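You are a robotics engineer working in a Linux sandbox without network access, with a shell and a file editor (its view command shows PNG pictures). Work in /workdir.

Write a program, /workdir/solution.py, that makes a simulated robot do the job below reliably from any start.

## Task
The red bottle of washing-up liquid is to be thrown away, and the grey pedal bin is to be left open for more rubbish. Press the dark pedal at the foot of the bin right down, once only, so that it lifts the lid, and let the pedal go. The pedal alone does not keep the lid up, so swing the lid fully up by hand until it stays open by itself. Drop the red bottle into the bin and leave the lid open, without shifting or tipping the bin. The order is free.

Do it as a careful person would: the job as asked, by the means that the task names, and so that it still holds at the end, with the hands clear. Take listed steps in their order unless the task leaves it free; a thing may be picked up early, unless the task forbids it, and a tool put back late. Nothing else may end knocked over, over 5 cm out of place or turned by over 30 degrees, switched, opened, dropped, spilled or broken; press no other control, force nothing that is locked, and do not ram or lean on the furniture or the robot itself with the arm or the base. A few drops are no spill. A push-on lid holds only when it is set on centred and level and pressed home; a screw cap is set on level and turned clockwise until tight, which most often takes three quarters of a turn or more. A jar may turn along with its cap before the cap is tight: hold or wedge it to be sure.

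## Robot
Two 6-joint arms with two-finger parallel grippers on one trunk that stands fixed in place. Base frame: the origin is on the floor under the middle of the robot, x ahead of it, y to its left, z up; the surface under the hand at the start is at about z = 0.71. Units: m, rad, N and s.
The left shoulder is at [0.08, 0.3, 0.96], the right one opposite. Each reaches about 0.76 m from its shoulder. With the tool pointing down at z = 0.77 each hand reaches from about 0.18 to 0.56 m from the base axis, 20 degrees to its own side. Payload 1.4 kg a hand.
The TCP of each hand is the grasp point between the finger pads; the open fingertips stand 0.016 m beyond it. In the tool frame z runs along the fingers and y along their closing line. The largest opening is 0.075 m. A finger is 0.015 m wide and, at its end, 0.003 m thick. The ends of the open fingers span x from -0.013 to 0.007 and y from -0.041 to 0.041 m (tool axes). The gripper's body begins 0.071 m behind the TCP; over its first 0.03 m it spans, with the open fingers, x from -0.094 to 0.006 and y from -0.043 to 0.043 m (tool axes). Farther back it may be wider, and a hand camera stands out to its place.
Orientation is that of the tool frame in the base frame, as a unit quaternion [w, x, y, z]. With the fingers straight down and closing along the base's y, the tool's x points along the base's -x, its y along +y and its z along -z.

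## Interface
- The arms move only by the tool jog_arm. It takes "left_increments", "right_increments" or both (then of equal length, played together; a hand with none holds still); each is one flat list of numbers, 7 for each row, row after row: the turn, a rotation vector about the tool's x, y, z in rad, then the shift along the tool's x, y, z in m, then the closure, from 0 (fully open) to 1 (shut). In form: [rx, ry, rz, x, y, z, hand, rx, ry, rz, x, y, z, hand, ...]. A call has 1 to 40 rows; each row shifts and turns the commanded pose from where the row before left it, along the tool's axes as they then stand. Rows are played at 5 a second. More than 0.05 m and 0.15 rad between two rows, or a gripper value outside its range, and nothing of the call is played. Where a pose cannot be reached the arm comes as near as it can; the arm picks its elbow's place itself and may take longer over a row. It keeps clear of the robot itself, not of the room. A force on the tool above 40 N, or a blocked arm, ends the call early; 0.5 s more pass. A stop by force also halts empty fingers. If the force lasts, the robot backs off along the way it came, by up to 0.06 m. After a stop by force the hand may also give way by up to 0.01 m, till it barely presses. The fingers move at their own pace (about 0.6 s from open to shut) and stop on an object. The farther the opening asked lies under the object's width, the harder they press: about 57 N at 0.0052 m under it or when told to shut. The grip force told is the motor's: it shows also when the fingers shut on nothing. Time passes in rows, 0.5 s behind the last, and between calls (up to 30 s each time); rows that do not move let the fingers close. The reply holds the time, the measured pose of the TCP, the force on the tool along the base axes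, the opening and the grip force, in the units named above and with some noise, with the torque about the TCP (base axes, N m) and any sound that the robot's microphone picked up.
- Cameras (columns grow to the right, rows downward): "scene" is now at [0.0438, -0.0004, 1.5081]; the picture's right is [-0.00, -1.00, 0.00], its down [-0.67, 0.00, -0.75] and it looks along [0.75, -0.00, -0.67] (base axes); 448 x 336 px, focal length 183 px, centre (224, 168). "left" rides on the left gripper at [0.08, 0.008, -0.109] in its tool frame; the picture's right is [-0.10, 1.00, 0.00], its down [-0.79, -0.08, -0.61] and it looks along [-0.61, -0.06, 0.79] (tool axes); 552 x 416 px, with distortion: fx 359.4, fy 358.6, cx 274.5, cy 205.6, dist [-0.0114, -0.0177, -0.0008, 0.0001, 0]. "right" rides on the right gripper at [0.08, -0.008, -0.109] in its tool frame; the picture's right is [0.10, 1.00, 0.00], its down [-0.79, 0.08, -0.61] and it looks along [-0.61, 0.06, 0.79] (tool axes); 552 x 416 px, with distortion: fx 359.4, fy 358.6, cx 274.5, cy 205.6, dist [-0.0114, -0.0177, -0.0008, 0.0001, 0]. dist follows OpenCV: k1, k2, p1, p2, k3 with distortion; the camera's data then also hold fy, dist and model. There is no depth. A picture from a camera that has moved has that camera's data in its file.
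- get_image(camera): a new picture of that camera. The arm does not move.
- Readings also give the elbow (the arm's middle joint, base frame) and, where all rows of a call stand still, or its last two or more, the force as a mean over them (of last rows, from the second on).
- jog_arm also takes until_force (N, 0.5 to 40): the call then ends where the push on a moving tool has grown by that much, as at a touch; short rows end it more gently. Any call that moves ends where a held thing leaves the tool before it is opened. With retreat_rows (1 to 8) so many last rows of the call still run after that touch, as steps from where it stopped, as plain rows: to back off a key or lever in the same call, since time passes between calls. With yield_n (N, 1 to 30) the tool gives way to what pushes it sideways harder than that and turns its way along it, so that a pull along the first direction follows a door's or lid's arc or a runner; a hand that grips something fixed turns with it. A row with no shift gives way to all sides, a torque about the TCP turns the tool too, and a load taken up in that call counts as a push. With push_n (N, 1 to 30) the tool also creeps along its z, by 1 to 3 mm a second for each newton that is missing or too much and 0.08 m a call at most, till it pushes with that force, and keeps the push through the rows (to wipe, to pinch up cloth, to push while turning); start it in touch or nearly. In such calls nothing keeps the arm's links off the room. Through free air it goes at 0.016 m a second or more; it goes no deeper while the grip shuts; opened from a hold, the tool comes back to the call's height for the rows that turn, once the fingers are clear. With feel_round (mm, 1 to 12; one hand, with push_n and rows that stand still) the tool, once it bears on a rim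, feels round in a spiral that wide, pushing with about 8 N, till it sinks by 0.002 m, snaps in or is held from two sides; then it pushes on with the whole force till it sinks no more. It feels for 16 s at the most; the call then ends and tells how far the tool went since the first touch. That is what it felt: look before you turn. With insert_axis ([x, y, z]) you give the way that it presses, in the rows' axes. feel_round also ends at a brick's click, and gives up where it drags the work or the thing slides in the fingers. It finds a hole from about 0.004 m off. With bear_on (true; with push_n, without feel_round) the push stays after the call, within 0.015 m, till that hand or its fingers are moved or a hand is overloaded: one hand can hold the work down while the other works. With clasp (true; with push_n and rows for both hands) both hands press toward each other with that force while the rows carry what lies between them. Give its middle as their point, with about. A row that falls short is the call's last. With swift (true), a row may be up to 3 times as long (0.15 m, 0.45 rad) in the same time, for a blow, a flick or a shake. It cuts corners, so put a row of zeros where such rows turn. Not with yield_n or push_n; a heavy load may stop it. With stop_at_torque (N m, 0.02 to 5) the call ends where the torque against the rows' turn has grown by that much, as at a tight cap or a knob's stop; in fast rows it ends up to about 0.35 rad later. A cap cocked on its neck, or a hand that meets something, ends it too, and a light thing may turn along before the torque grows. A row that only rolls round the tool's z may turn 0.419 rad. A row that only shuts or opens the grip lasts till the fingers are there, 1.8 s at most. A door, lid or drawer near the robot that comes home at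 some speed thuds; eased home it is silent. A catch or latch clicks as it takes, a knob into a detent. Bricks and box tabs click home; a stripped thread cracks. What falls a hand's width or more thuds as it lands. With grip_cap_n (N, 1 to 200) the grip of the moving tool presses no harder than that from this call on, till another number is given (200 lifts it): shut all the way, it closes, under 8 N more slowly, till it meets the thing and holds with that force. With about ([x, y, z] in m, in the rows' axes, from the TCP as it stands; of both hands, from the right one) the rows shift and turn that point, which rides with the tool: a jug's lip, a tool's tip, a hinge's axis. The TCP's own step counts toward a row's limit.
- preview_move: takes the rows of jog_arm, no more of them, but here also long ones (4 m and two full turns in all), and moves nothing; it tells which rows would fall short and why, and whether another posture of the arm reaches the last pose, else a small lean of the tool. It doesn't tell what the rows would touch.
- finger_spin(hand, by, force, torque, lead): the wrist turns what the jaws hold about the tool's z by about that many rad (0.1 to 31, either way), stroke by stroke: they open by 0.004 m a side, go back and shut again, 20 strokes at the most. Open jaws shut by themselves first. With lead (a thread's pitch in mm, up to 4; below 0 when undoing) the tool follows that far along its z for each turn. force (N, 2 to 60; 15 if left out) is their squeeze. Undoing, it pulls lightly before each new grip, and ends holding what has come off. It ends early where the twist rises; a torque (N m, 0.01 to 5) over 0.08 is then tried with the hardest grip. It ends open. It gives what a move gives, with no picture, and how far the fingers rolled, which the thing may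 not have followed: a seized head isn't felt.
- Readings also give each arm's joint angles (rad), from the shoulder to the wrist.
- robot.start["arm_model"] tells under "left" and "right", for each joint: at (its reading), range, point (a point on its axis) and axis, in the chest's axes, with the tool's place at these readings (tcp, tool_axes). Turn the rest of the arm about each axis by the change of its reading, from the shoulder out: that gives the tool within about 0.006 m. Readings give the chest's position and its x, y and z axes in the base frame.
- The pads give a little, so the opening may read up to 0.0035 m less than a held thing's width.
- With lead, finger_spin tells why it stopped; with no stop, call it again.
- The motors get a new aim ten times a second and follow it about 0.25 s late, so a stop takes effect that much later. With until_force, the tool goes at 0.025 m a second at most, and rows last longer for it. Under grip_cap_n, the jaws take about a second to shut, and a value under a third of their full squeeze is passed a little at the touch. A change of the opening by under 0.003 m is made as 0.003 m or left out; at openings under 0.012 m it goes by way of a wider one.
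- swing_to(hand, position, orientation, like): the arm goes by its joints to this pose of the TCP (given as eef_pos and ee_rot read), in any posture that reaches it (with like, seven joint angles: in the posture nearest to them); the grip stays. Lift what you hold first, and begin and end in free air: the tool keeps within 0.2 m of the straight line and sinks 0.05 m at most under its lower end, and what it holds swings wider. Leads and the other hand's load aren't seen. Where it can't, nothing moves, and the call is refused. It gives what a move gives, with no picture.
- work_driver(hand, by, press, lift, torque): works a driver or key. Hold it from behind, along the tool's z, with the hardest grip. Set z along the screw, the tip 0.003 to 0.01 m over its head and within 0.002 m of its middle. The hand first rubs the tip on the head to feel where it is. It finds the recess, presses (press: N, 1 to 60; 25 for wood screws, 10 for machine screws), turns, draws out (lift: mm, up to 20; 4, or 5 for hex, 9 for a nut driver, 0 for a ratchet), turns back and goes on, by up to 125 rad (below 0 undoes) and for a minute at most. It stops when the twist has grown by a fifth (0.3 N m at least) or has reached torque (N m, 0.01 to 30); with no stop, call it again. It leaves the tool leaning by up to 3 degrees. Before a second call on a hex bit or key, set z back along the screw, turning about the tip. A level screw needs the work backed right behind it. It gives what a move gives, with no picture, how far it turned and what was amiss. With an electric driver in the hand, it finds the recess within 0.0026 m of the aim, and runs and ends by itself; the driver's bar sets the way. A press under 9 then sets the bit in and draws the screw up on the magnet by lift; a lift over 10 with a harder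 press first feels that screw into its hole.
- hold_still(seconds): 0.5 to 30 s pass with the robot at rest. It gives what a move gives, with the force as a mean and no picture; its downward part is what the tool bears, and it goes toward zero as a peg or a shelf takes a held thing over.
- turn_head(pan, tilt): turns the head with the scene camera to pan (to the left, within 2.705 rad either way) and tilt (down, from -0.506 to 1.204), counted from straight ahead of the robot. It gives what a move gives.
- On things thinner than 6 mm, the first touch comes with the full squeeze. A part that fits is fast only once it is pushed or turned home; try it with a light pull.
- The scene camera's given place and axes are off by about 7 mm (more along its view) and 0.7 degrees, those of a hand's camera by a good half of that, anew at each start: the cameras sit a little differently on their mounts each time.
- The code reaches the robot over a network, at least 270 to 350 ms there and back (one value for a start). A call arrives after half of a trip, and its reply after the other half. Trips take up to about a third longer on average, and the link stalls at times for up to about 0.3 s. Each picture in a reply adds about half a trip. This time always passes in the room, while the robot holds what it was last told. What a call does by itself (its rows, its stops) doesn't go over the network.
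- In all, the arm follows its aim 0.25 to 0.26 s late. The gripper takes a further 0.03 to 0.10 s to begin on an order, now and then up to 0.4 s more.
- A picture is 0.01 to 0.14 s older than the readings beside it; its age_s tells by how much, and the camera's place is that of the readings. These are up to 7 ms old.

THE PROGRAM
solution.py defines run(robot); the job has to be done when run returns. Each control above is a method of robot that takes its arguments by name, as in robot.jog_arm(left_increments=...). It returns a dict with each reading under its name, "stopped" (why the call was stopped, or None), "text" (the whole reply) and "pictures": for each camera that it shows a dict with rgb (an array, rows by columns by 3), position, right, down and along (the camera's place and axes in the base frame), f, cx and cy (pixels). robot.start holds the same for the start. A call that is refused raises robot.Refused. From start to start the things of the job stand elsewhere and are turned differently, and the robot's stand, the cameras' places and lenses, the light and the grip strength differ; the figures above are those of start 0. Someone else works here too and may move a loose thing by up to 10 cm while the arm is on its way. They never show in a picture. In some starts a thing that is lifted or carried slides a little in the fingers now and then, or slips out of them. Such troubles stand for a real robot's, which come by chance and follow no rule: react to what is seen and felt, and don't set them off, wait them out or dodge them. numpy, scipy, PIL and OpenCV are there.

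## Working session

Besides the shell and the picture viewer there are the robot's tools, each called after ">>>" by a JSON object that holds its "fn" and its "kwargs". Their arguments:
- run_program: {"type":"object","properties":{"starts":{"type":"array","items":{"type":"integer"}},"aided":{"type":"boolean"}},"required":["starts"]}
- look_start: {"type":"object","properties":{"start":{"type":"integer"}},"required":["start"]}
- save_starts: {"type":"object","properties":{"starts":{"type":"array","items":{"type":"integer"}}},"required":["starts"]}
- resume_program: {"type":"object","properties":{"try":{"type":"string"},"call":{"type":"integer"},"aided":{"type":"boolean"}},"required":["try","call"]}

Start 0 reads:
t: 0.0
left_eef_pos: [0.3989, 0.2972, 0.8846]
left_ee_rot: [0.004, 0.004, 1.0, -0.004]
left_ft_force: [0.7, -0.3, 0.5]
left_ft_torque: [-0.04, 0.01, 0.01]
left_width: 0.075
left_finger_force: 0.1
left_joint angles: [0.005, 0.466, 0.0, 1.627, 1.04, 1.564, -0.003]
left_elbow: [0.1989, 0.299, 1.1961]
right_eef_pos: [0.3985, -0.2992, 0.8837]
right_ee_rot: [0.003, -0.005, 1.0, -0.002]
right_ft_force: [-0.2, 0.3, 0.5]
right_ft_torque: [0.06, -0.03, -0.02]
right_width: 0.075
right_finger_force: 0.1
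right_joint angles: [0.005, 0.468, 0.0, 1.63, 1.038, 1.574, -0.005]
right_elbow: [0.1989, -0.2993, 1.1959]
chest position: [-0.0001, -0.0001, 0.96]
chest axes: [[1.0, 0.0, 0.0], [0.0, 1.0, 0.0], [0.0, 0.0, 1.0]]
head pan, tilt: [-0.003, 0.73]
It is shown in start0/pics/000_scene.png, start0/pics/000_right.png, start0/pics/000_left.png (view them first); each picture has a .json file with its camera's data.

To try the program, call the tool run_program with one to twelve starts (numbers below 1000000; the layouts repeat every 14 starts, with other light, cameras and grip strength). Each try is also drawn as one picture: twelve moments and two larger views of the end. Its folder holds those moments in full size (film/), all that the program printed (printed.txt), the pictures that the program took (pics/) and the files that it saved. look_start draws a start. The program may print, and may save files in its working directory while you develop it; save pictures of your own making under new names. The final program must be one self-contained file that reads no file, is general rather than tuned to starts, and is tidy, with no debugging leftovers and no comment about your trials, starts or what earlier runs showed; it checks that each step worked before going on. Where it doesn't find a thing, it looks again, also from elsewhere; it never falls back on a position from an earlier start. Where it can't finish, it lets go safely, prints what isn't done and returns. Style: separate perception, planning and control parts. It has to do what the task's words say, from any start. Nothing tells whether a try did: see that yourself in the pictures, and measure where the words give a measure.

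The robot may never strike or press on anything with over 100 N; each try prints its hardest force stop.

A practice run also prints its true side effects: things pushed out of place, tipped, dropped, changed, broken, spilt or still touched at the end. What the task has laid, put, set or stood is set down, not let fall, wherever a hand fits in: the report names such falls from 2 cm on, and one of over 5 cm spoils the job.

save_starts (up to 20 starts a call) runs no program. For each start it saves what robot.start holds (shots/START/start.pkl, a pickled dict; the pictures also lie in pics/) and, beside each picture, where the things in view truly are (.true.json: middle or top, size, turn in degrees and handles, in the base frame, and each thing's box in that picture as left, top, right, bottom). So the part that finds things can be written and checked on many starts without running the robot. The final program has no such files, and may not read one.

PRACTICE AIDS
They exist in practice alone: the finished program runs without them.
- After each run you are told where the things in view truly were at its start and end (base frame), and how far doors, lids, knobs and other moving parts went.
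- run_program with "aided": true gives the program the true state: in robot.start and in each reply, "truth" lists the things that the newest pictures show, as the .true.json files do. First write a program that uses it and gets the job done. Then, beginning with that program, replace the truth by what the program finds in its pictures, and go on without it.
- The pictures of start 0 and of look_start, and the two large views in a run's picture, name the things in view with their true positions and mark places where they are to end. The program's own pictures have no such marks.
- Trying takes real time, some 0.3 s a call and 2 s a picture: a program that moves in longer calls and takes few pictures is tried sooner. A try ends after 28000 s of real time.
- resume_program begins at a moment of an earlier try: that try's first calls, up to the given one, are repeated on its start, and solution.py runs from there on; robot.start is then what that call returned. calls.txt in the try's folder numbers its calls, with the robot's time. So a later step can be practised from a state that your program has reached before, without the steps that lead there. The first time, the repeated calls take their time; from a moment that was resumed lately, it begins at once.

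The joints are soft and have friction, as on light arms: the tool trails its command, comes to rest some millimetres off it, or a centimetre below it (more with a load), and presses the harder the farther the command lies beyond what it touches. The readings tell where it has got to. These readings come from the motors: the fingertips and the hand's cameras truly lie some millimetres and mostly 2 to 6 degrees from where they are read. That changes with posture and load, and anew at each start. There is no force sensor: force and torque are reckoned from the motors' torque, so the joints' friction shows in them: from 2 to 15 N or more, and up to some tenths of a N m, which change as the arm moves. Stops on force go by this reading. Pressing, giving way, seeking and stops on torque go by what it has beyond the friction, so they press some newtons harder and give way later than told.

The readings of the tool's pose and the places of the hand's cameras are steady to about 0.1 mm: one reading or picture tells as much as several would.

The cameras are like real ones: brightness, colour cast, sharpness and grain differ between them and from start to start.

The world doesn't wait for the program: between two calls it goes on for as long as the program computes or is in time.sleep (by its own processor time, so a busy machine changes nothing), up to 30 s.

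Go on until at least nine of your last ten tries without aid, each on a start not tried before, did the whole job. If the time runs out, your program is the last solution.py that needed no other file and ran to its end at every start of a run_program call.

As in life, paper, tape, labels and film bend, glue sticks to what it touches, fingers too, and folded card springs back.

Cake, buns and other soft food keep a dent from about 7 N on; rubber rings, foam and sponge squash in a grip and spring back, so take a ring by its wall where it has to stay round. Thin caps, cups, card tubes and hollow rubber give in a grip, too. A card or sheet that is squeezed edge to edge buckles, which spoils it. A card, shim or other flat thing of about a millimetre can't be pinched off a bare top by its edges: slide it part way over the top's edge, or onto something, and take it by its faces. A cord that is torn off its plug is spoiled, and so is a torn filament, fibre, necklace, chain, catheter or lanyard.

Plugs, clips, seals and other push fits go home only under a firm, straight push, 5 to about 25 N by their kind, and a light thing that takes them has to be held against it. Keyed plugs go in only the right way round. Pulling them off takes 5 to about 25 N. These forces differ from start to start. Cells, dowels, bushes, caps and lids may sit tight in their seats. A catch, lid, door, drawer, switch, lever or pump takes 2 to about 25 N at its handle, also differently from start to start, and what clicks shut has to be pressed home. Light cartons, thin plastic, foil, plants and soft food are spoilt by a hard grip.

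```bash
cd /workdir; ls -laR . | head -50; cat start0/pics/*.json; nproc; free -g; python3 -c "import cv2, scipy, numpy; print(cv2.__version__, scipy.__version__, numpy.__version__)"; pip list 2>/dev/null
```

```text
.:
total 16
drwxr-xr-x  4 agent agent 4096 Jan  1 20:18 .
drwxr-xr-x 22 root  root  4096 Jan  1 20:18 ..
drwxr-xr-x  2 agent agent 4096 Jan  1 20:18 pics
drwxr-xr-x  3 agent agent 4096 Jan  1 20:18 start0

./pics:
total 8
drwxr-xr-x 2 agent agent 4096 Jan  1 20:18 .
drwxr-xr-x 4 agent agent 4096 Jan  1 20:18 ..

./start0:
total 12
drwxr-xr-x 3 agent agent 4096 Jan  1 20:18 .
drwxr-xr-x 4 agent agent 4096 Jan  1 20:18 ..
drwxr-xr-x 2 agent agent 4096 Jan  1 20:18 pics

./start0/pics:
total 852
drwxr-xr-x 2 agent agent   4096 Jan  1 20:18 .
drwxr-xr-x 3 agent agent   4096 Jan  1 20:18 ..
-rw-r--r-- 1 agent agent    278 Jan  1  1970 000_left.json
-rw-r--r-- 1 agent agent 290926 Jan  1  1970 000_left.png
-rw-r--r-- 1 agent agent    280 Jan  1  1970 000_right.json
-rw-r--r-- 1 agent agent 321002 Jan  1  1970 000_right.png
-rw-r--r-- 1 agent agent    197 Jan  1  1970 000_scene.json
-rw-r--r-- 1 agent agent 232357 Jan  1  1970 000_scene.png
{"position": [0.3183, 0.3057, 0.9933], "right": [0.107, 0.9943, -0.007], "down": [0.7818, -0.0798, 0.6185], "along": [0.6143, -0.0716, -0.7857], "f": 359.4, "cx": 274.5, "cy": 205.6, "fy": 358.6, "dist": [-0.0114, -0.0177, -0.0008, 0.0001, 0], "model": "radial", "age_s": 0.084}{"position": [0.3179, -0.3065, 0.9929], "right": [-0.1075, 0.9942, -0.0054], "down": [0.7838, 0.0881, 0.6146], "along": [0.6115, 0.0618, -0.7888], "f": 359.4, "cx": 274.5, "cy": 205.6, "fy": 358.6, "dist": [-0.0114, -0.0177, -0.0008, 0.0001, 0], "model": "radial", "age_s": 0.074}{"position": [0.0438, -0.0004, 1.5081], "right": [-0.0042, -1.0, 0.0], "down":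 [-0.6667, 0.0028, -0.7453], "along": [0.7453, -0.0031, -0.6667], "f": 183.0, "cx": 224.0, "cy": 168.0, "age_s": 0.088}2
               total        used        free      shared  buff/cache   available
Mem:               3           0           3           0           0           3
Swap:              0           0           0
4.12.0 1.16.1 2.3.5
```

View /workdir/start0/pics/000_scene.png

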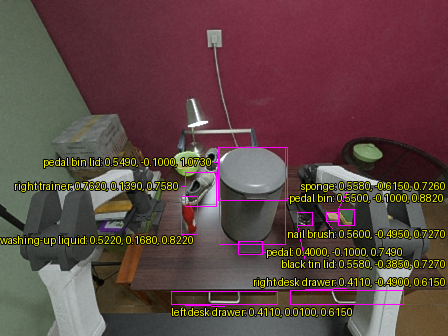

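View /workdir/start0/pics/000_right.png

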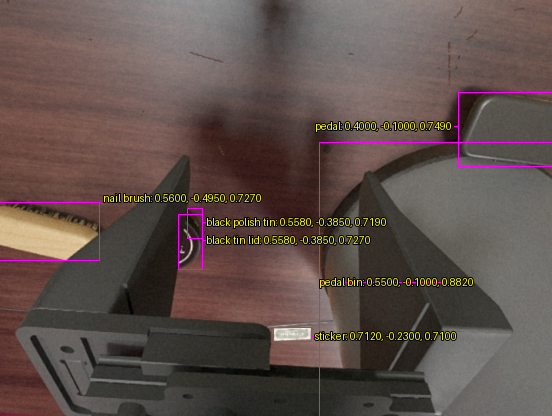

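View /workdir/start0/pics/000_left.png

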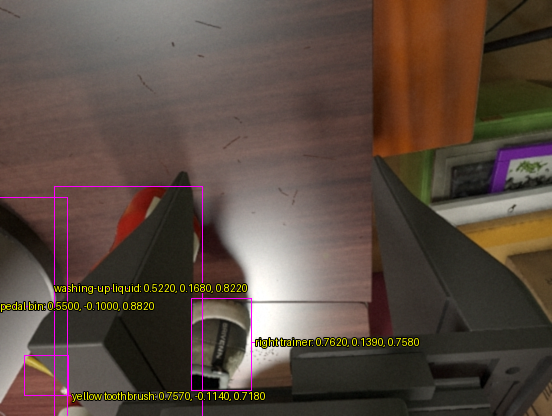

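>>> {"fn": "save_starts", "kwargs": {"starts": [0,1,2,3,4,5,6,7,8,9,10,11,12,13]}}

```text
shots/0: start.pkl, pics/000_scene.true.json, pics/000_right.true.json, pics/000_left.true.json
shots/1: start.pkl, pics/000_scene.true.json, pics/000_right.true.json, pics/000_left.true.json
shots/2: start.pkl, pics/000_scene.true.json, pics/000_right.true.json, pics/000_left.true.json
shots/3: start.pkl, pics/000_scene.true.json, pics/000_right.true.json, pics/000_left.true.json
shots/4: start.pkl, pics/000_scene.true.json, pics/000_right.true.json, pics/000_left.true.json
shots/5: start.pkl, pics/000_scene.true.json, pics/000_right.true.json, pics/000_left.true.json
shots/6: start.pkl, pics/000_scene.true.json, pics/000_right.true.json, pics/000_left.true.json
shots/7: start.pkl, pics/000_scene.true.json, pics/000_right.true.json, pics/000_left.true.json
shots/8: start.pkl, pics/000_scene.true.json, pics/000_right.true.json, pics/000_left.true.json
shots/9: start.pkl, pics/000_scene.true.json, pics/000_right.true.json, pics/000_left.true.json
shots/10: start.pkl, pics/000_scene.true.json, pics/000_right.true.json, pics/000_left.true.json
shots/11: start.pkl, pics/000_scene.true.json, pics/000_right.true.json, pics/000_left.true.json
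shots/12: start.pkl, pics/000_scene.true.json, pics/000_right.true.json, pics/000_left.true.json
shots/13: start.pkl, pics/000_scene.true.json, pics/000_right.true.json, pics/000_left.true.json
```

```bash
cd /workdir; cat shots/0/pics/000_scene.true.json; echo; ls shots/0/pics; python3 -c "
import pickle
d=pickle.load(open('shots/0/start.pkl','rb'))
for k,v in d.items():
    if k=='pictures':
        for c,p in v.items(): print(c,{a:(b if a!='rgb' else b.shape) for a,b in p.items()})
    else: print(k,repr(v))
"
```

```text
{"time_s": 0.0, "things": [{"name": "pedal", "centre": [0.4, -0.1, 0.749], "handles": [[0.397, -0.1, 0.754]], "moves": "turns", "axis": [0.0, -1.0, 0.0], "pivot": [0.645, -0.1, 0.746], "now": -0.0, "shut_open": [0.0, 6.0], "box": [238, 241, 262, 254]}, {"name": "pedal bin lid", "centre": [0.549, -0.1, 1.073], "handles": [[0.413, -0.1, 1.061]], "moves": "turns", "axis": [0.0, 1.0, 0.0], "pivot": [0.675, -0.1, 1.059], "now": -0.0, "shut_open": [0.0, 94.0], "box": [218, 147, 287, 200]}, {"name": "washing-up liquid", "centre": [0.522, 0.168, 0.822], "size": [0.078, 0.05, 0.225], "yaw": 20.0, "tilt": 0, "foot_top_z": [0.71, 0.935], "box": [181, 196, 197, 234]}, {"name": "pedal bin", "centre": [0.55, -0.1, 0.882], "size": [0.25, 0.25, 0.345], "yaw": -90.0, "tilt": 0, "foot_top_z": [0.71, 1.055], "box": [219, 147, 285, 244]}, {"name": "black tin lid", "centre": [0.558, -0.385, 0.727], "size": [0.076, 0.074, 0.011], "yaw": -90.0, "tilt": 0, "foot_top_z": [0.721, 0.732], "box": [297, 212, 312, 225]}, {"name": "black polish tin", "centre": [0.558, -0.385, 0.719], "size": [0.072, 0.072, 0.019], "yaw": -90.0, "tilt": 0, "foot_top_z": [0.71, 0.729]}, {"name": "nail brush", "centre": [0.56, -0.495, 0.727], "size": [0.095, 0.036, 0.034], "yaw": -102.0, "tilt": 0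, "foot_top_z": [0.71, 0.744], "box": [326, 212, 339, 221]}, {"name": "right desk drawer", "centre": [0.411, -0.49, 0.615], "handles": [[0.236, -0.49, 0.63]], "moves": "slides", "axis": [-1.0, 0.0, 0.0], "now": 0.0, "shut_open": [0.0, 0.26], "box": [290, 290, 403, 304]}, {"name": "sticker", "centre": [0.712, -0.23, 0.71], "size": [0.048, 0.025, 0.0], "yaw": -80.0, "tilt": 0, "foot_top_z": [0.71, 0.71]}, {"name": "sponge", "centre": [0.558, -0.615, 0.726], "corners": [[0.591, -0.658, 0.713], [0.585, -0.568, 0.713], [0.525, -0.572, 0.713], [0.531, -0.662, 0.727]], "top_z": 0.742, "box": [338, 209, 354, 225]}, {"name": "left desk drawer", "centre": [0.411, 0.01, 0.615], "handles": [[0.236, 0.01, 0.63]], "moves": "slides", "axis": [-1.0, 0.0, 0.0], "now": 0.0, "shut_open": [0.0, 0.26], "box": [171, 291, 277, 304]}, {"name": "right trainer", "centre": [0.762, 0.139, 0.758], "size": [0.258, 0.095, 0.095], "yaw": -29.0, "tilt": 0, "foot_top_z": [0.71, 0.805], "box": [185, 172, 216, 206]}, {"name": "yellow toothbrush", "centre": [0.757, -0.114, 0.718], "size": [0.183, 0.013, 0.015], "yaw": 20.0, "tilt": 0, "foot_top_z": [0.71, 0.725]}]}
000_left.json
000_left.png
000_left.true.json
000_right.json
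000_right.png
000_right.true.json
000_scene.json
000_scene.png
000_scene.true.json
stopped None
text 't: 0.0\nleft_eef_pos: [0.3989, 0.2972, 0.8846]\nleft_ee_rot: [0.004, 0.004, 1.0, -0.004]\nleft_ft_force: [0.7, -0.3, 0.5]\nleft_ft_torque: [-0.04, 0.01, 0.01]\nleft_width: 0.075\nleft_finger_force: 0.1\nleft_joint angles: [0.005, 0.466, 0.0, 1.627, 1.04, 1.564, -0.003]\nleft_elbow: [0.1989, 0.299, 1.1961]\nright_eef_pos: [0.3985, -0.2992, 0.8837]\nright_ee_rot: [0.003, -0.005, 1.0, -0.002]\nright_ft_force: [-0.2, 0.3, 0.5]\nright_ft_torque: [0.06, -0.03, -0.02]\nright_width: 0.075\nright_finger_force: 0.1\nright_joint angles: [0.005, 0.468, 0.0, 1.63, 1.038, 1.574, -0.005]\nright_elbow: [0.1989, -0.2993, 1.1959]\nchest position: [-0.0001, -0.0001, 0.96]\nchest axes: [[1.0, 0.0, 0.0], [0.0, 1.0, 0.0], [0.0, 0.0, 1.0]]\nhead pan, tilt: [-0.003, 0.73]'
t 0.0
left_eef_pos [0.3989, 0.2972, 0.8846]
left_ee_rot [0.004, 0.004, 1.0, -0.004]
left_ft_force [0.7, -0.3, 0.5]
left_ft_torque [-0.04, 0.01, 0.01]
left_width 0.075
left_finger_force 0.1
left_joint angles [0.005, 0.466, 0.0, 1.627, 1.04, 1.564, -0.003]
left_elbow [0.1989, 0.299, 1.1961]
right_eef_pos [0.3985, -0.2992, 0.8837]
right_ee_rot [0.003, -0.005, 1.0, -0.002]
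right_ft_force [-0.2, 0.3, 0.5]
right_ft_torque [0.06, -0.03, -0.02]
right_width 0.075
right_finger_force 0.1
right_joint angles [0.005, 0.468, 0.0, 1.63, 1.038, 1.574, -0.005]
right_elbow [0.1989, -0.2993, 1.1959]
chest position [-0.0001, -0.0001, 0.96]
chest axes [[1.0, 0.0, 0.0], [0.0, 1.0, 0.0], [0.0, 0.0, 1.0]]
head pan, tilt [-0.003, 0.73]
scene {'position': array([ 4.3800e-02, -4.0000e-04,  1.5081e+00]), 'right': array([-0.0042, -1.    ,  0.    ]), 'down': array([-0.6667,  0.0028, -0.7453]), 'along': array([ 0.7453, -0.0031, -0.6667]), 'f': 183.0, 'cx': 224.0, 'cy': 168.0, 'age_s': 0.088, 'rgb': (336, 448, 3)}
right {'position': array([ 0.3179, -0.3065,  0.9929]), 'right': array([-0.1075,  0.9942, -0.0054]), 'down': array([0.7838, 0.0881, 0.6146]), 'along': array([ 0.6115,  0.0618, -0.7888]), 'f': 359.4, 'cx': 274.5, 'cy': 205.6, 'fy': 358.6, 'dist': array([-0.0114, -0.0177, -0.0008,  0.0001,  0.    ]), 'model': 'radial', 'age_s': 0.074, 'rgb': (416, 552, 3)}
left {'position': array([0.3183, 0.3057, 0.9933]), 'right': array([ 0.107 ,  0.9943, -0.007 ]), 'down': array([ 0.7818, -0.0798,  0.6185]), 'along': array([ 0.6143, -0.0716, -0.7857]), 'f': 359.4, 'cx': 274.5, 'cy': 205.6, 'fy': 358.6, 'dist': array([-0.0114, -0.0177, -0.0008,  0.0001,  0.    ]), 'model': 'radial', 'age_s': 0.084, 'rgb': (416, 552, 3)}
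arm_model {'left': {'at': [0.00541, 0.46618, 0.0, 1.62752, 1.03952, 1.56399, -0.00401], 'range': [[-2.58309, 3.01942], [-1.53589, 2.05949], [0.0, 0.0], [0.03491, 3.05433], [-1.53589, 1.53589], [0.03491, 3.10669], [-2.05949, 2.05949]], 'point': [[0.06, 0.3, -0.0409], [0.08, 0.2999, 0.0], [0.08, 0.2999, 0.0], [0.1987, 0.2992, 0.2358], [0.4409, 0.2979, 0.1654], [0.481, 0.2977, 0.0918], [0.4418, 0.2977, 0.0562]], 'axis': [[0.0, 0.0, -1.0], [0.0054, 1.0, 0.0], [0.0, 0.0, 0.0], [0.0054, 1.0, 0.0], [0.0054, 1.0, 0.0], [1.0, -0.0054, 0.0083], [-0.0083, 0.0068, 0.9999]], 'slides': [False, False, False, False, False, False, False], 'tcp': [0.3989, 0.2972, -0.0752], 'tool_axes': [[-0.9999, 0.0093, -0.0083], [0.0094, 0.9999, -0.0068], [0.0083, -0.0068, -0.9999]]}, 'right': {'at': [0.00471, 0.46845, 0.0, 1.62944, 1.03865, 1.57464, -0.00559], 'range': [[-2.58309, 3.01942], [-1.53589, 2.05949], [0.0, 0.0], [0.03491, 3.05433], [-1.53589, 1.53589], [0.03491, 3.10669], [-2.05949, 2.05949]], 'point': [[0.06, -0.3, -0.0409], [0.08, -0.2999, 0.0], [0.08, -0.2999, 0.0], [0.1992, -0.2993, 0.2356], [0.4411, -0.2982, 0.1642], [0.481, -0.298, 0.0904], [0.4417, -0.2984, 0.0549]], 'axis': [[0.0, 0.0, 1.0], [-0.0047, 1.0, 0.0], [0.0, 0.0, 0.0], [-0.0047, 1.0, 0.0], [-0.0047, 1.0, 0.0], [-1.0, -0.0047, -0.0051], [0.0051, -0.0038, -1.0]], 'slides': [False, False, False, False, False, False, False], 'tcp': [0.3984, -0.2993, -0.0763], 'tool_axes': [[-0.9999, -0.0103, -0.0051], [-0.0103, 0.9999, -0.0039], [0.0051, -0.0038, -1.0]]}}
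```

```bash
cd /workdir; cat > summ.py <<'E'
import json,pickle,sys,glob
import numpy as np
for s in sorted(int(p.split('/')[1]) for p in glob.glob('shots/*')):
    T=json.load(open(f'shots/{s}/pics/000_scene.true.json'))['things']
    d=pickle.load(open(f'shots/{s}/start.pkl','rb'))
    print('==',s, d['left_eef_pos'], d['right_eef_pos'], d['chest position'], d['head pan, tilt'], d['pictures']['scene']['position'], d['pictures']['scene']['f'],d['pictures']['scene']['rgb'].shape)
    for t in T:
        if t['name'] in('pedal','pedal bin lid','washing-up liquid','pedal bin'):
            print('  ',{k:v for k,v in t.items() if k not in('moves','now')})
    print('   others:',[(t['name'],t['centre']) for t in T if t['name'] not in('pedal','pedal bin lid','washing-up liquid','pedal bin')])
E
python3 summ.py
python3 -c "
from PIL import Image
for k in range(0,14,4):
    W=Image.new('RGB',(896*2,672*2))
    for i in range(4):
        if k+i<14:
            W.paste(Image.open(f'shots/{k+i}/pics/000_scene.png').resize((896,672),Image.BICUBIC),((i%2)*896,(i//2)*672))
    W.save(f'pics/sheet{k}.png')
"
```

```text
== 0 [0.3989, 0.2972, 0.8846] [0.3985, -0.2992, 0.8837] [-0.0001, -0.0001, 0.96] [-0.003, 0.73] [ 4.3800e-02 -4.0000e-04  1.5081e+00] 183.0 (336, 448, 3)
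   {'name': 'pedal', 'centre': [0.4, -0.1, 0.749], 'handles': [[0.397, -0.1, 0.754]], 'axis': [0.0, -1.0, 0.0], 'pivot': [0.645, -0.1, 0.746], 'shut_open': [0.0, 6.0], 'box': [238, 241, 262, 254]}
   {'name': 'pedal bin lid', 'centre': [0.549, -0.1, 1.073], 'handles': [[0.413, -0.1, 1.061]], 'axis': [0.0, 1.0, 0.0], 'pivot': [0.675, -0.1, 1.059], 'shut_open': [0.0, 94.0], 'box': [218, 147, 287, 200]}
   {'name': 'washing-up liquid', 'centre': [0.522, 0.168, 0.822], 'size': [0.078, 0.05, 0.225], 'yaw': 20.0, 'tilt': 0, 'foot_top_z': [0.71, 0.935], 'box': [181, 196, 197, 234]}
   {'name': 'pedal bin', 'centre': [0.55, -0.1, 0.882], 'size': [0.25, 0.25, 0.345], 'yaw': -90.0, 'tilt': 0, 'foot_top_z': [0.71, 1.055], 'box': [219, 147, 285, 244]}
   others: [('black tin lid', [0.558, -0.385, 0.727]), ('black polish tin', [0.558, -0.385, 0.719]), ('nail brush', [0.56, -0.495, 0.727]), ('right desk drawer', [0.411, -0.49, 0.615]), ('sticker', [0.712, -0.23, 0.71]), ('sponge', [0.558, -0.615, 0.726]), ('left desk drawer', [0.411, 0.01, 0.615]), ('right trainer', [0.762, 0.139, 0.758]), ('yellow toothbrush', [0.757, -0.114, 0.718])]
== 1 [0.3945, 0.3001, 0.8877] [0.3975, -0.2966, 0.8842] [0.0001, -0.0001, 0.96] [0.01, 0.716] [4.4500e-02 9.0000e-04 1.5095e+00] 223.7 (336, 448, 3)
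   {'name': 'pedal', 'centre': [0.4, -0.1, 0.749], 'handles': [[0.397, -0.1, 0.754]], 'axis': [0.0, -1.0, 0.0], 'pivot': [0.645, -0.1, 0.746], 'shut_open': [0.0, 6.0], 'box': [240, 263, 269, 279]}
   {'name': 'pedal bin lid', 'centre': [0.549, -0.1, 1.073], 'handles': [[0.413, -0.1, 1.061]], 'axis': [0.0, 1.0, 0.0], 'pivot': [0.675, -0.1, 1.059], 'shut_open': [0.0, 94.0], 'box': [219, 147, 304, 212]}
   {'name': 'washing-up liquid', 'centre': [0.461, 0.228, 0.822], 'size': [0.078, 0.05, 0.225], 'yaw': -97.0, 'tilt': 0, 'foot_top_z': [0.71, 0.935], 'box': [146, 219, 175, 264]}
   {'name': 'pedal bin', 'centre': [0.55, -0.1, 0.882], 'size': [0.25, 0.25, 0.345], 'yaw': -90.0, 'tilt': 0, 'foot_top_z': [0.71, 1.055], 'box': [219, 147, 301, 266]}
   others: [('black tin lid', [0.558, -0.385, 0.727]), ('black polish tin', [0.558, -0.385, 0.719]), ('nail brush', [0.56, -0.495, 0.727]), ('right desk drawer', [0.411, -0.49, 0.615]), ('sticker', [0.712, -0.23, 0.71]), ('sponge', [0.558, -0.615, 0.726]), ('left desk drawer', [0.411, 0.01, 0.615]), ('right trainer', [0.762, 0.139, 0.758]), ('yellow toothbrush', [0.757, -0.114, 0.718])]
== 2 [0.3973, 0.2973, 0.8845] [0.3058, -0.2978, 0.8833] [0.0, 0.0001, 0.9599] [-0.309, 0.759] [ 0.0383 -0.0268  1.5056] 232.3 (336, 448, 3)
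   {'name': 'pedal', 'centre': [0.35, -0.15, 0.749], 'handles': [[0.347, -0.15, 0.754]], 'axis': [0.0, -1.0, 0.0], 'pivot': [0.595, -0.15, 0.746], 'shut_open': [0.0, 6.0], 'box': [215, 256, 245, 278]}
   {'name': 'pedal bin lid', 'centre': [0.499, -0.15, 1.073], 'handles': [[0.363, -0.15, 1.061]], 'axis': [0.0, 1.0, 0.0], 'pivot': [0.625, -0.15, 1.059], 'shut_open': [0.0, 94.0], 'box': [170, 139, 260, 210]}
   {'name': 'washing-up liquid', 'centre': [0.436, 0.067, 0.822], 'size': [0.078, 0.05, 0.225], 'yaw': 112.0, 'tilt': 0, 'foot_top_z': [0.71, 0.935], 'box': [142, 229, 173, 276]}
   {'name': 'pedal bin', 'centre': [0.5, -0.15, 0.882], 'size': [0.25, 0.25, 0.345], 'yaw': -90.0, 'tilt': 0, 'foot_top_z': [0.71, 1.055], 'box': [173, 138, 258, 266]}
   others: [('nail brush', [0.51, -0.545, 0.727]), ('right desk drawer', [0.361, -0.54, 0.615]), ('left desk drawer', [0.361, -0.04, 0.615]), ('sticker', [0.662, -0.28, 0.71]), ('right trainer', [0.712, 0.089, 0.758]), ('sponge', [0.508, -0.665, 0.726])]
== 3 [0.3966, 0.2971, 0.8848] [0.3968, -0.2997, 0.8843] [0.0002, -0.0001, 0.9599] [-0.175, 0.696] [ 0.044  -0.0158  1.5113] 189.1 (336, 448, 3)
   {'name': 'pedal', 'centre': [0.495, 0.0, 0.749], 'handles': [[0.493, 0.002, 0.754]], 'axis': [-0.71, -0.71, 0.0], 'pivot': [0.668, -0.173, 0.746], 'shut_open': [0.0, 6.0], 'box': [191, 227, 213, 245]}
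   {'name': 'pedal bin lid', 'centre': [0.6, -0.105, 1.073], 'handles': [[0.504, -0.009, 1.061]], 'axis': [0.71, 0.71, 0.0], 'pivot': [0.689, -0.194, 1.059], 'shut_open': [0.0, 94.0], 'box': [188, 142, 255, 188]}
   {'name': 'washing-up liquid', 'centre': [0.754, 0.206, 0.822], 'size': [0.078, 0.05, 0.225], 'yaw': -151.0, 'tilt': 0, 'foot_top_z': [0.71, 0.935], 'box': [147, 170, 166, 207]}
   {'name': 'pedal bin', 'centre': [0.601, -0.106, 0.882], 'size': [0.25, 0.25, 0.345], 'yaw': -135.0, 'tilt': 0, 'foot_top_z': [0.71, 1.055], 'box': [190, 147, 253, 240]}
   others: [('black tin lid', [0.405, -0.313, 0.727]), ('black polish tin', [0.405, -0.313, 0.719]), ('nail brush', [0.329, -0.392, 0.727]), ('sponge', [0.243, -0.476, 0.726]), ('sticker', [0.624, -0.313, 0.71]), ('right desk drawer', [0.227, -0.284, 0.615]), ('yellow toothbrush', [0.737, -0.262, 0.718]), ('left desk drawer', [0.581, 0.07, 0.615]), ('bar of soap', [0.151, -0.575, 0.734]), ('soap dish', [0.151, -0.575, 0.722])]
== 4 [0.3983, 0.3008, 0.8861] [0.3977, -0.3001, 0.8845] [-0.0001, 0.0001, 0.9599] [-0.037, 0.735] [ 0.0435 -0.0032  1.5076] 223.8 (336, 448, 3)
   {'name': 'pedal', 'centre': [0.4, -0.1, 0.749], 'handles': [[0.397, -0.1, 0.754]], 'axis': [0.0, -1.0, 0.0], 'pivot': [0.645, -0.1, 0.746], 'shut_open': [0.0, 6.0], 'box': [236, 254, 264, 270]}
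   {'name': 'pedal bin lid', 'centre': [0.549, -0.1, 1.073], 'handles': [[0.413, -0.1, 1.061]], 'axis': [0.0, 1.0, 0.0], 'pivot': [0.675, -0.1, 1.059], 'shut_open': [0.0, 94.0], 'box': [210, 139, 294, 203]}
   {'name': 'washing-up liquid', 'centre': [0.466, 0.152, 0.822], 'size': [0.078, 0.05, 0.225], 'yaw': -112.0, 'tilt': 0, 'foot_top_z': [0.71, 0.935], 'box': [164, 213, 190, 258]}
   {'name': 'pedal bin', 'centre': [0.55, -0.1, 0.882], 'size': [0.25, 0.25, 0.345], 'yaw': -90.0, 'tilt': 0, 'foot_top_z': [0.71, 1.055], 'box': [211, 140, 291, 258]}
   others: [('black tin lid', [0.558, -0.385, 0.727]), ('black polish tin', [0.558, -0.385, 0.719]), ('nail brush', [0.56, -0.495, 0.727]), ('right desk drawer', [0.411, -0.49, 0.615]), ('sticker', [0.712, -0.23, 0.71]), ('sponge', [0.558, -0.615, 0.726]), ('left desk drawer', [0.411, 0.01, 0.615]), ('right trainer', [0.762, 0.139, 0.758]), ('yellow toothbrush', [0.757, -0.114, 0.718])]
== 5 [0.3978, 0.298, 0.8851] [0.3967, -0.3, 0.8843] [-0.0, 0.0, 0.9598] [-0.01, 0.707] [ 4.4900e-02 -9.0000e-04  1.5103e+00] 188.2 (336, 448, 3)
   {'name': 'pedal', 'centre': [0.4, -0.1, 0.749], 'handles': [[0.397, -0.1, 0.754]], 'axis': [0.0, -1.0, 0.0], 'pivot': [0.645, -0.1, 0.746], 'shut_open': [0.0, 6.0], 'box': [236, 243, 260, 256]}
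   {'name': 'pedal bin lid', 'centre': [0.549, -0.1, 1.073], 'handles': [[0.413, -0.1, 1.061]], 'axis': [0.0, 1.0, 0.0], 'pivot': [0.675, -0.1, 1.059], 'shut_open': [0.0, 94.0], 'box': [216, 148, 286, 201]}
   {'name': 'washing-up liquid', 'centre': [0.516, 0.098, 0.822], 'size': [0.078, 0.05, 0.225], 'yaw': 163.0, 'tilt': 0, 'foot_top_z': [0.71, 0.935], 'box': [194, 198, 209, 237]}
   {'name': 'pedal bin', 'centre': [0.55, -0.1, 0.882], 'size': [0.25, 0.25, 0.345], 'yaw': -90.0, 'tilt': 0, 'foot_top_z': [0.71, 1.055], 'box': [217, 177, 282, 246]}
   others: [('black tin lid', [0.558, -0.385, 0.727]), ('black polish tin', [0.558, -0.385, 0.719]), ('nail brush', [0.56, -0.495, 0.727]), ('right desk drawer', [0.411, -0.49, 0.615]), ('sticker', [0.712, -0.23, 0.71]), ('sponge', [0.558, -0.615, 0.726]), ('left desk drawer', [0.411, 0.01, 0.615]), ('right trainer', [0.762, 0.139, 0.758]), ('yellow toothbrush', [0.757, -0.114, 0.718])]
== 6 [0.3958, 0.2976, 0.8894] [0.3064, -0.2993, 0.8842] [-0.0002, 0.0, 0.96] [-0.26, 0.737] [ 0.0406 -0.0229  1.5077] 187.1 (336, 448, 3)
   {'name': 'pedal', 'centre': [0.495, -0.071, 0.749], 'handles': [[0.493, -0.069, 0.754]], 'axis': [-0.71, -0.71, 0.0], 'pivot': [0.668, -0.244, 0.746], 'shut_open': [0.0, 6.0], 'box': [199, 218, 221, 235]}
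   {'name': 'pedal bin lid', 'centre': [0.6, -0.176, 1.073], 'handles': [[0.504, -0.08, 1.061]], 'axis': [0.71, 0.71, 0.0], 'pivot': [0.689, -0.265, 1.059], 'shut_open': [0.0, 94.0], 'box': [195, 135, 259, 180]}
   {'name': 'washing-up liquid', 'centre': [0.7, 0.02, 0.822], 'size': [0.078, 0.05, 0.225], 'yaw': 104.0, 'tilt': 0, 'foot_top_z': [0.71, 0.935], 'box': [175, 169, 193, 205]}
   {'name': 'pedal bin', 'centre': [0.601, -0.177, 0.882], 'size': [0.25, 0.25, 0.345], 'yaw': -135.0, 'tilt': 0, 'foot_top_z': [0.71, 1.055], 'box': [197, 135, 258, 229]}
   others: [('black tin lid', [0.405, -0.384, 0.727]), ('black polish tin', [0.405, -0.384, 0.719]), ('nail brush', [0.329, -0.463, 0.727]), ('right desk drawer', [0.227, -0.355, 0.615]), ('sponge', [0.243, -0.547, 0.726]), ('sticker', [0.624, -0.383, 0.71]), ('soap dish', [0.151, -0.646, 0.722]), ('left desk drawer', [0.581, -0.001, 0.615])]
== 7 [0.3992, 0.2984, 0.8854] [0.3983, -0.2993, 0.8844] [-0.0001, 0.0001, 0.9601] [-0.197, 0.707] [ 0.0431 -0.0179  1.5101] 205.9 (336, 448, 3)
   {'name': 'pedal', 'centre': [0.4, -0.1, 0.749], 'handles': [[0.397, -0.1, 0.754]], 'axis': [0.0, -1.0, 0.0], 'pivot': [0.645, -0.1, 0.746], 'shut_open': [0.0, 6.0], 'box': [213, 248, 240, 265]}
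   {'name': 'pedal bin lid', 'centre': [0.549, -0.1, 1.073], 'handles': [[0.413, -0.1, 1.061]], 'axis': [0.0, 1.0, 0.0], 'pivot': [0.675, -0.1, 1.059], 'shut_open': [0.0, 94.0], 'box': [180, 145, 256, 203]}
   {'name': 'washing-up liquid', 'centre': [0.513, 0.164, 0.822], 'size': [0.078, 0.05, 0.225], 'yaw': -24.0, 'tilt': 0, 'foot_top_z': [0.71, 0.935], 'box': [141, 211, 165, 255]}
   {'name': 'pedal bin', 'centre': [0.55, -0.1, 0.882], 'size': [0.25, 0.25, 0.345], 'yaw': -90.0, 'tilt': 0, 'foot_top_z': [0.71, 1.055], 'box': [182, 144, 255, 255]}
   others: [('black tin lid', [0.558, -0.385, 0.727]), ('black polish tin', [0.558, -0.385, 0.719]), ('nail brush', [0.56, -0.495, 0.727]), ('right desk drawer', [0.411, -0.49, 0.615]), ('sticker', [0.712, -0.23, 0.71]), ('sponge', [0.558, -0.615, 0.726]), ('left desk drawer', [0.411, 0.01, 0.615]), ('right trainer', [0.762, 0.139, 0.758]), ('yellow toothbrush', [0.757, -0.114, 0.718])]
== 8 [0.3963, 0.2975, 0.8969] [0.3984, -0.2975, 0.8843] [0.0, -0.0, 0.96] [0.103, 0.728] [0.0435 0.0093 1.5083] 207.8 (336, 448, 3)
   {'name': 'pedal', 'centre': [0.4, -0.1, 0.749], 'handles': [[0.397, -0.1, 0.754]], 'axis': [0.0, -1.0, 0.0], 'pivot': [0.645, -0.1, 0.746], 'shut_open': [0.0, 6.0], 'box': [247, 250, 274, 267]}
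   {'name': 'pedal bin lid', 'centre': [0.549, -0.1, 1.073], 'handles': [[0.413, -0.1, 1.061]], 'axis': [0.0, 1.0, 0.0], 'pivot': [0.675, -0.1, 1.059], 'shut_open': [0.0, 94.0], 'box': [233, 144, 313, 205]}
   {'name': 'washing-up liquid', 'centre': [0.526, 0.187, 0.822], 'size': [0.078, 0.05, 0.225], 'yaw': 154.0, 'tilt': 0, 'foot_top_z': [0.71, 0.935], 'box': [180, 191, 200, 234]}
   {'name': 'pedal bin', 'centre': [0.55, -0.1, 0.882], 'size': [0.25, 0.25, 0.345], 'yaw': -90.0, 'tilt': 0, 'foot_top_z': [0.71, 1.055], 'box': [229, 174, 308, 254]}
   others: [('black tin lid', [0.558, -0.385, 0.727]), ('black polish tin', [0.558, -0.385, 0.719]), ('nail brush', [0.56, -0.495, 0.727]), ('right desk drawer', [0.411, -0.49, 0.615]), ('sticker', [0.712, -0.23, 0.71]), ('sponge', [0.558, -0.615, 0.726]), ('left desk drawer', [0.411, 0.01, 0.615]), ('right trainer', [0.762, 0.139, 0.758])]
== 9 [0.3986, 0.3002, 0.886] [0.3989, -0.2967, 0.8844] [0.0, -0.0001, 0.96] [0.026, 0.698] [0.0452 0.0023 1.5109] 171.8 (336, 448, 3)
   {'name': 'pedal', 'centre': [0.4, -0.1, 0.749], 'handles': [[0.397, -0.1, 0.754]], 'axis': [0.0, -1.0, 0.0], 'pivot': [0.645, -0.1, 0.746], 'shut_open': [0.0, 6.0], 'box': [238, 242, 260, 254]}
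   {'name': 'pedal bin lid', 'centre': [0.549, -0.1, 1.073], 'handles': [[0.413, -0.1, 1.061]], 'axis': [0.0, 1.0, 0.0], 'pivot': [0.675, -0.1, 1.059], 'shut_open': [0.0, 94.0], 'box': [223, 152, 289, 202]}
   {'name': 'washing-up liquid', 'centre': [0.436, 0.21, 0.822], 'size': [0.078, 0.05, 0.225], 'yaw': 50.0, 'tilt': 0, 'foot_top_z': [0.71, 0.935], 'box': [170, 212, 189, 248]}
   {'name': 'pedal bin', 'centre': [0.55, -0.1, 0.882], 'size': [0.25, 0.25, 0.345], 'yaw': -90.0, 'tilt': 0, 'foot_top_z': [0.71, 1.055], 'box': [222, 152, 286, 244]}
   others: [('black tin lid', [0.558, -0.385, 0.727]), ('black polish tin', [0.558, -0.385, 0.719]), ('nail brush', [0.56, -0.495, 0.727]), ('right desk drawer', [0.411, -0.49, 0.615]), ('sticker', [0.712, -0.23, 0.71]), ('sponge', [0.558, -0.615, 0.726]), ('left desk drawer', [0.411, 0.01, 0.615]), ('right trainer', [0.762, 0.139, 0.758]), ('yellow toothbrush', [0.757, -0.114, 0.718])]
== 10 [0.3985, 0.3004, 0.8859] [0.3971, -0.3025, 0.8844] [0.0001, 0.0, 0.9601] [-0.091, 0.744] [ 0.0428 -0.0081  1.5069] 222.3 (336, 448, 3)
   {'name': 'pedal', 'centre': [0.4, -0.1, 0.749], 'handles': [[0.397, -0.1, 0.754]], 'axis': [0.0, -1.0, 0.0], 'pivot': [0.645, -0.1, 0.746], 'shut_open': [0.0, 6.0], 'box': [231, 247, 259, 263]}
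   {'name': 'pedal bin lid', 'centre': [0.549, -0.1, 1.073], 'handles': [[0.413, -0.1, 1.061]], 'axis': [0.0, 1.0, 0.0], 'pivot': [0.675, -0.1, 1.059], 'shut_open': [0.0, 94.0], 'box': [202, 135, 284, 198]}
   {'name': 'washing-up liquid', 'centre': [0.466, 0.211, 0.822], 'size': [0.078, 0.05, 0.225], 'yaw': 59.0, 'tilt': 0, 'foot_top_z': [0.71, 0.935], 'box': [142, 214, 170, 257]}
   {'name': 'pedal bin', 'centre': [0.55, -0.1, 0.882], 'size': [0.25, 0.25, 0.345], 'yaw': -90.0, 'tilt': 0, 'foot_top_z': [0.71, 1.055], 'box': [204, 136, 280, 251]}
   others: [('black tin lid', [0.558, -0.385, 0.727]), ('black polish tin', [0.558, -0.385, 0.719]), ('nail brush', [0.56, -0.495, 0.727]), ('right desk drawer', [0.411, -0.49, 0.615]), ('sticker', [0.712, -0.23, 0.71]), ('sponge', [0.558, -0.615, 0.726]), ('left desk drawer', [0.411, 0.01, 0.615]), ('right trainer', [0.762, 0.139, 0.758])]
== 11 [0.3963, 0.2978, 0.8866] [0.3975, -0.3, 0.8842] [-0.0, -0.0001, 0.9601] [-0.297, 0.798] [ 0.0367 -0.0253  1.5023] 173.1 (336, 448, 3)
   {'name': 'pedal', 'centre': [0.392, -0.071, 0.749], 'handles': [[0.389, -0.07, 0.754]], 'axis': [-0.16, -0.99, 0.0], 'pivot': [0.634, -0.11, 0.746], 'shut_open': [0.0, 6.0], 'box': [200, 221, 222, 234]}
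   {'name': 'pedal bin lid', 'centre': [0.539, -0.095, 1.073], 'handles': [[0.405, -0.073, 1.061]], 'axis': [0.16, 0.99, 0.0], 'pivot': [0.663, -0.115, 1.059], 'shut_open': [0.0, 94.0], 'box': [170, 132, 236, 183]}
   {'name': 'washing-up liquid', 'centre': [0.512, 0.191, 0.822], 'size': [0.078, 0.05, 0.225], 'yaw': -26.0, 'tilt': 0, 'foot_top_z': [0.71, 0.935], 'box': [133, 195, 158, 231]}
   {'name': 'pedal bin', 'centre': [0.54, -0.095, 0.882], 'size': [0.25, 0.25, 0.345], 'yaw': -99.0, 'tilt': 0, 'foot_top_z': [0.71, 1.055], 'box': [172, 132, 236, 225]}
   others: [('black tin lid', [0.608, -0.335, 0.727]), ('black polish tin', [0.608, -0.335, 0.719]), ('nail brush', [0.61, -0.445, 0.727]), ('right desk drawer', [0.461, -0.44, 0.615]), ('left desk drawer', [0.461, 0.06, 0.615]), ('sponge', [0.608, -0.565, 0.726]), ('sticker', [0.762, -0.18, 0.71]), ('right trainer', [0.812, 0.189, 0.758])]
== 12 [0.3944, 0.2986, 0.8894] [0.3968, -0.2991, 0.8842] [-0.0001, 0.0, 0.9601] [0.033, 0.742] [0.0433 0.0029 1.5072] 213.4 (336, 448, 3)
   {'name': 'pedal', 'centre': [0.4, -0.1, 0.749], 'handles': [[0.397, -0.1, 0.754]], 'axis': [0.0, -1.0, 0.0], 'pivot': [0.645, -0.1, 0.746], 'shut_open': [0.0, 6.0], 'box': [240, 248, 267, 263]}
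   {'name': 'pedal bin lid', 'centre': [0.549, -0.1, 1.073], 'handles': [[0.413, -0.1, 1.061]], 'axis': [0.0, 1.0, 0.0], 'pivot': [0.675, -0.1, 1.059], 'shut_open': [0.0, 94.0], 'box': [220, 139, 300, 200]}
   {'name': 'washing-up liquid', 'centre': [0.51, 0.231, 0.822], 'size': [0.078, 0.05, 0.225], 'yaw': -159.0, 'tilt': 0, 'foot_top_z': [0.71, 0.935], 'box': [156, 195, 177, 240]}
   {'name': 'pedal bin', 'centre': [0.55, -0.1, 0.882], 'size': [0.25, 0.25, 0.345], 'yaw': -90.0, 'tilt': 0, 'foot_top_z': [0.71, 1.055], 'box': [220, 170, 297, 251]}
   others: [('black tin lid', [0.558, -0.385, 0.727]), ('black polish tin', [0.558, -0.385, 0.719]), ('nail brush', [0.56, -0.495, 0.727]), ('right desk drawer', [0.411, -0.49, 0.615]), ('sticker', [0.712, -0.23, 0.71]), ('sponge', [0.558, -0.615, 0.726]), ('left desk drawer', [0.411, 0.01, 0.615]), ('right trainer', [0.762, 0.139, 0.758]), ('yellow toothbrush', [0.757, -0.114, 0.718])]
== 13 [0.3063, 0.298, 0.8847] [0.398, -0.2988, 0.8843] [0.0002, 0.0001, 0.96] [0.086, 0.761] [0.042  0.0075 1.5054] 198.0 (336, 448, 3)
   {'name': 'pedal', 'centre': [0.4, -0.1, 0.749], 'handles': [[0.397, -0.1, 0.754]], 'axis': [0.0, -1.0, 0.0], 'pivot': [0.645, -0.1, 0.746], 'shut_open': [0.0, 6.0], 'box': [244, 242, 269, 257]}
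   {'name': 'pedal bin lid', 'centre': [0.549, -0.1, 1.073], 'handles': [[0.413, -0.1, 1.061]], 'axis': [0.0, 1.0, 0.0], 'pivot': [0.675, -0.1, 1.059], 'shut_open': [0.0, 94.0], 'box': [228, 140, 305, 198]}
   {'name': 'washing-up liquid', 'centre': [0.432, 0.245, 0.822], 'size': [0.078, 0.05, 0.225], 'yaw': -177.0, 'tilt': 0, 'foot_top_z': [0.71, 0.935], 'box': [158, 205, 179, 248]}
   {'name': 'pedal bin', 'centre': [0.55, -0.1, 0.882], 'size': [0.25, 0.25, 0.345], 'yaw': -90.0, 'tilt': 0, 'foot_top_z': [0.71, 1.055], 'box': [227, 140, 300, 245]}
   others: [('black tin lid', [0.558, -0.385, 0.727]), ('black polish tin', [0.558, -0.385, 0.719]), ('nail brush', [0.56, -0.495, 0.727]), ('right desk drawer', [0.411, -0.49, 0.615]), ('sticker', [0.712, -0.23, 0.71]), ('sponge', [0.558, -0.615, 0.726]), ('left desk drawer', [0.411, 0.01, 0.615])]
```

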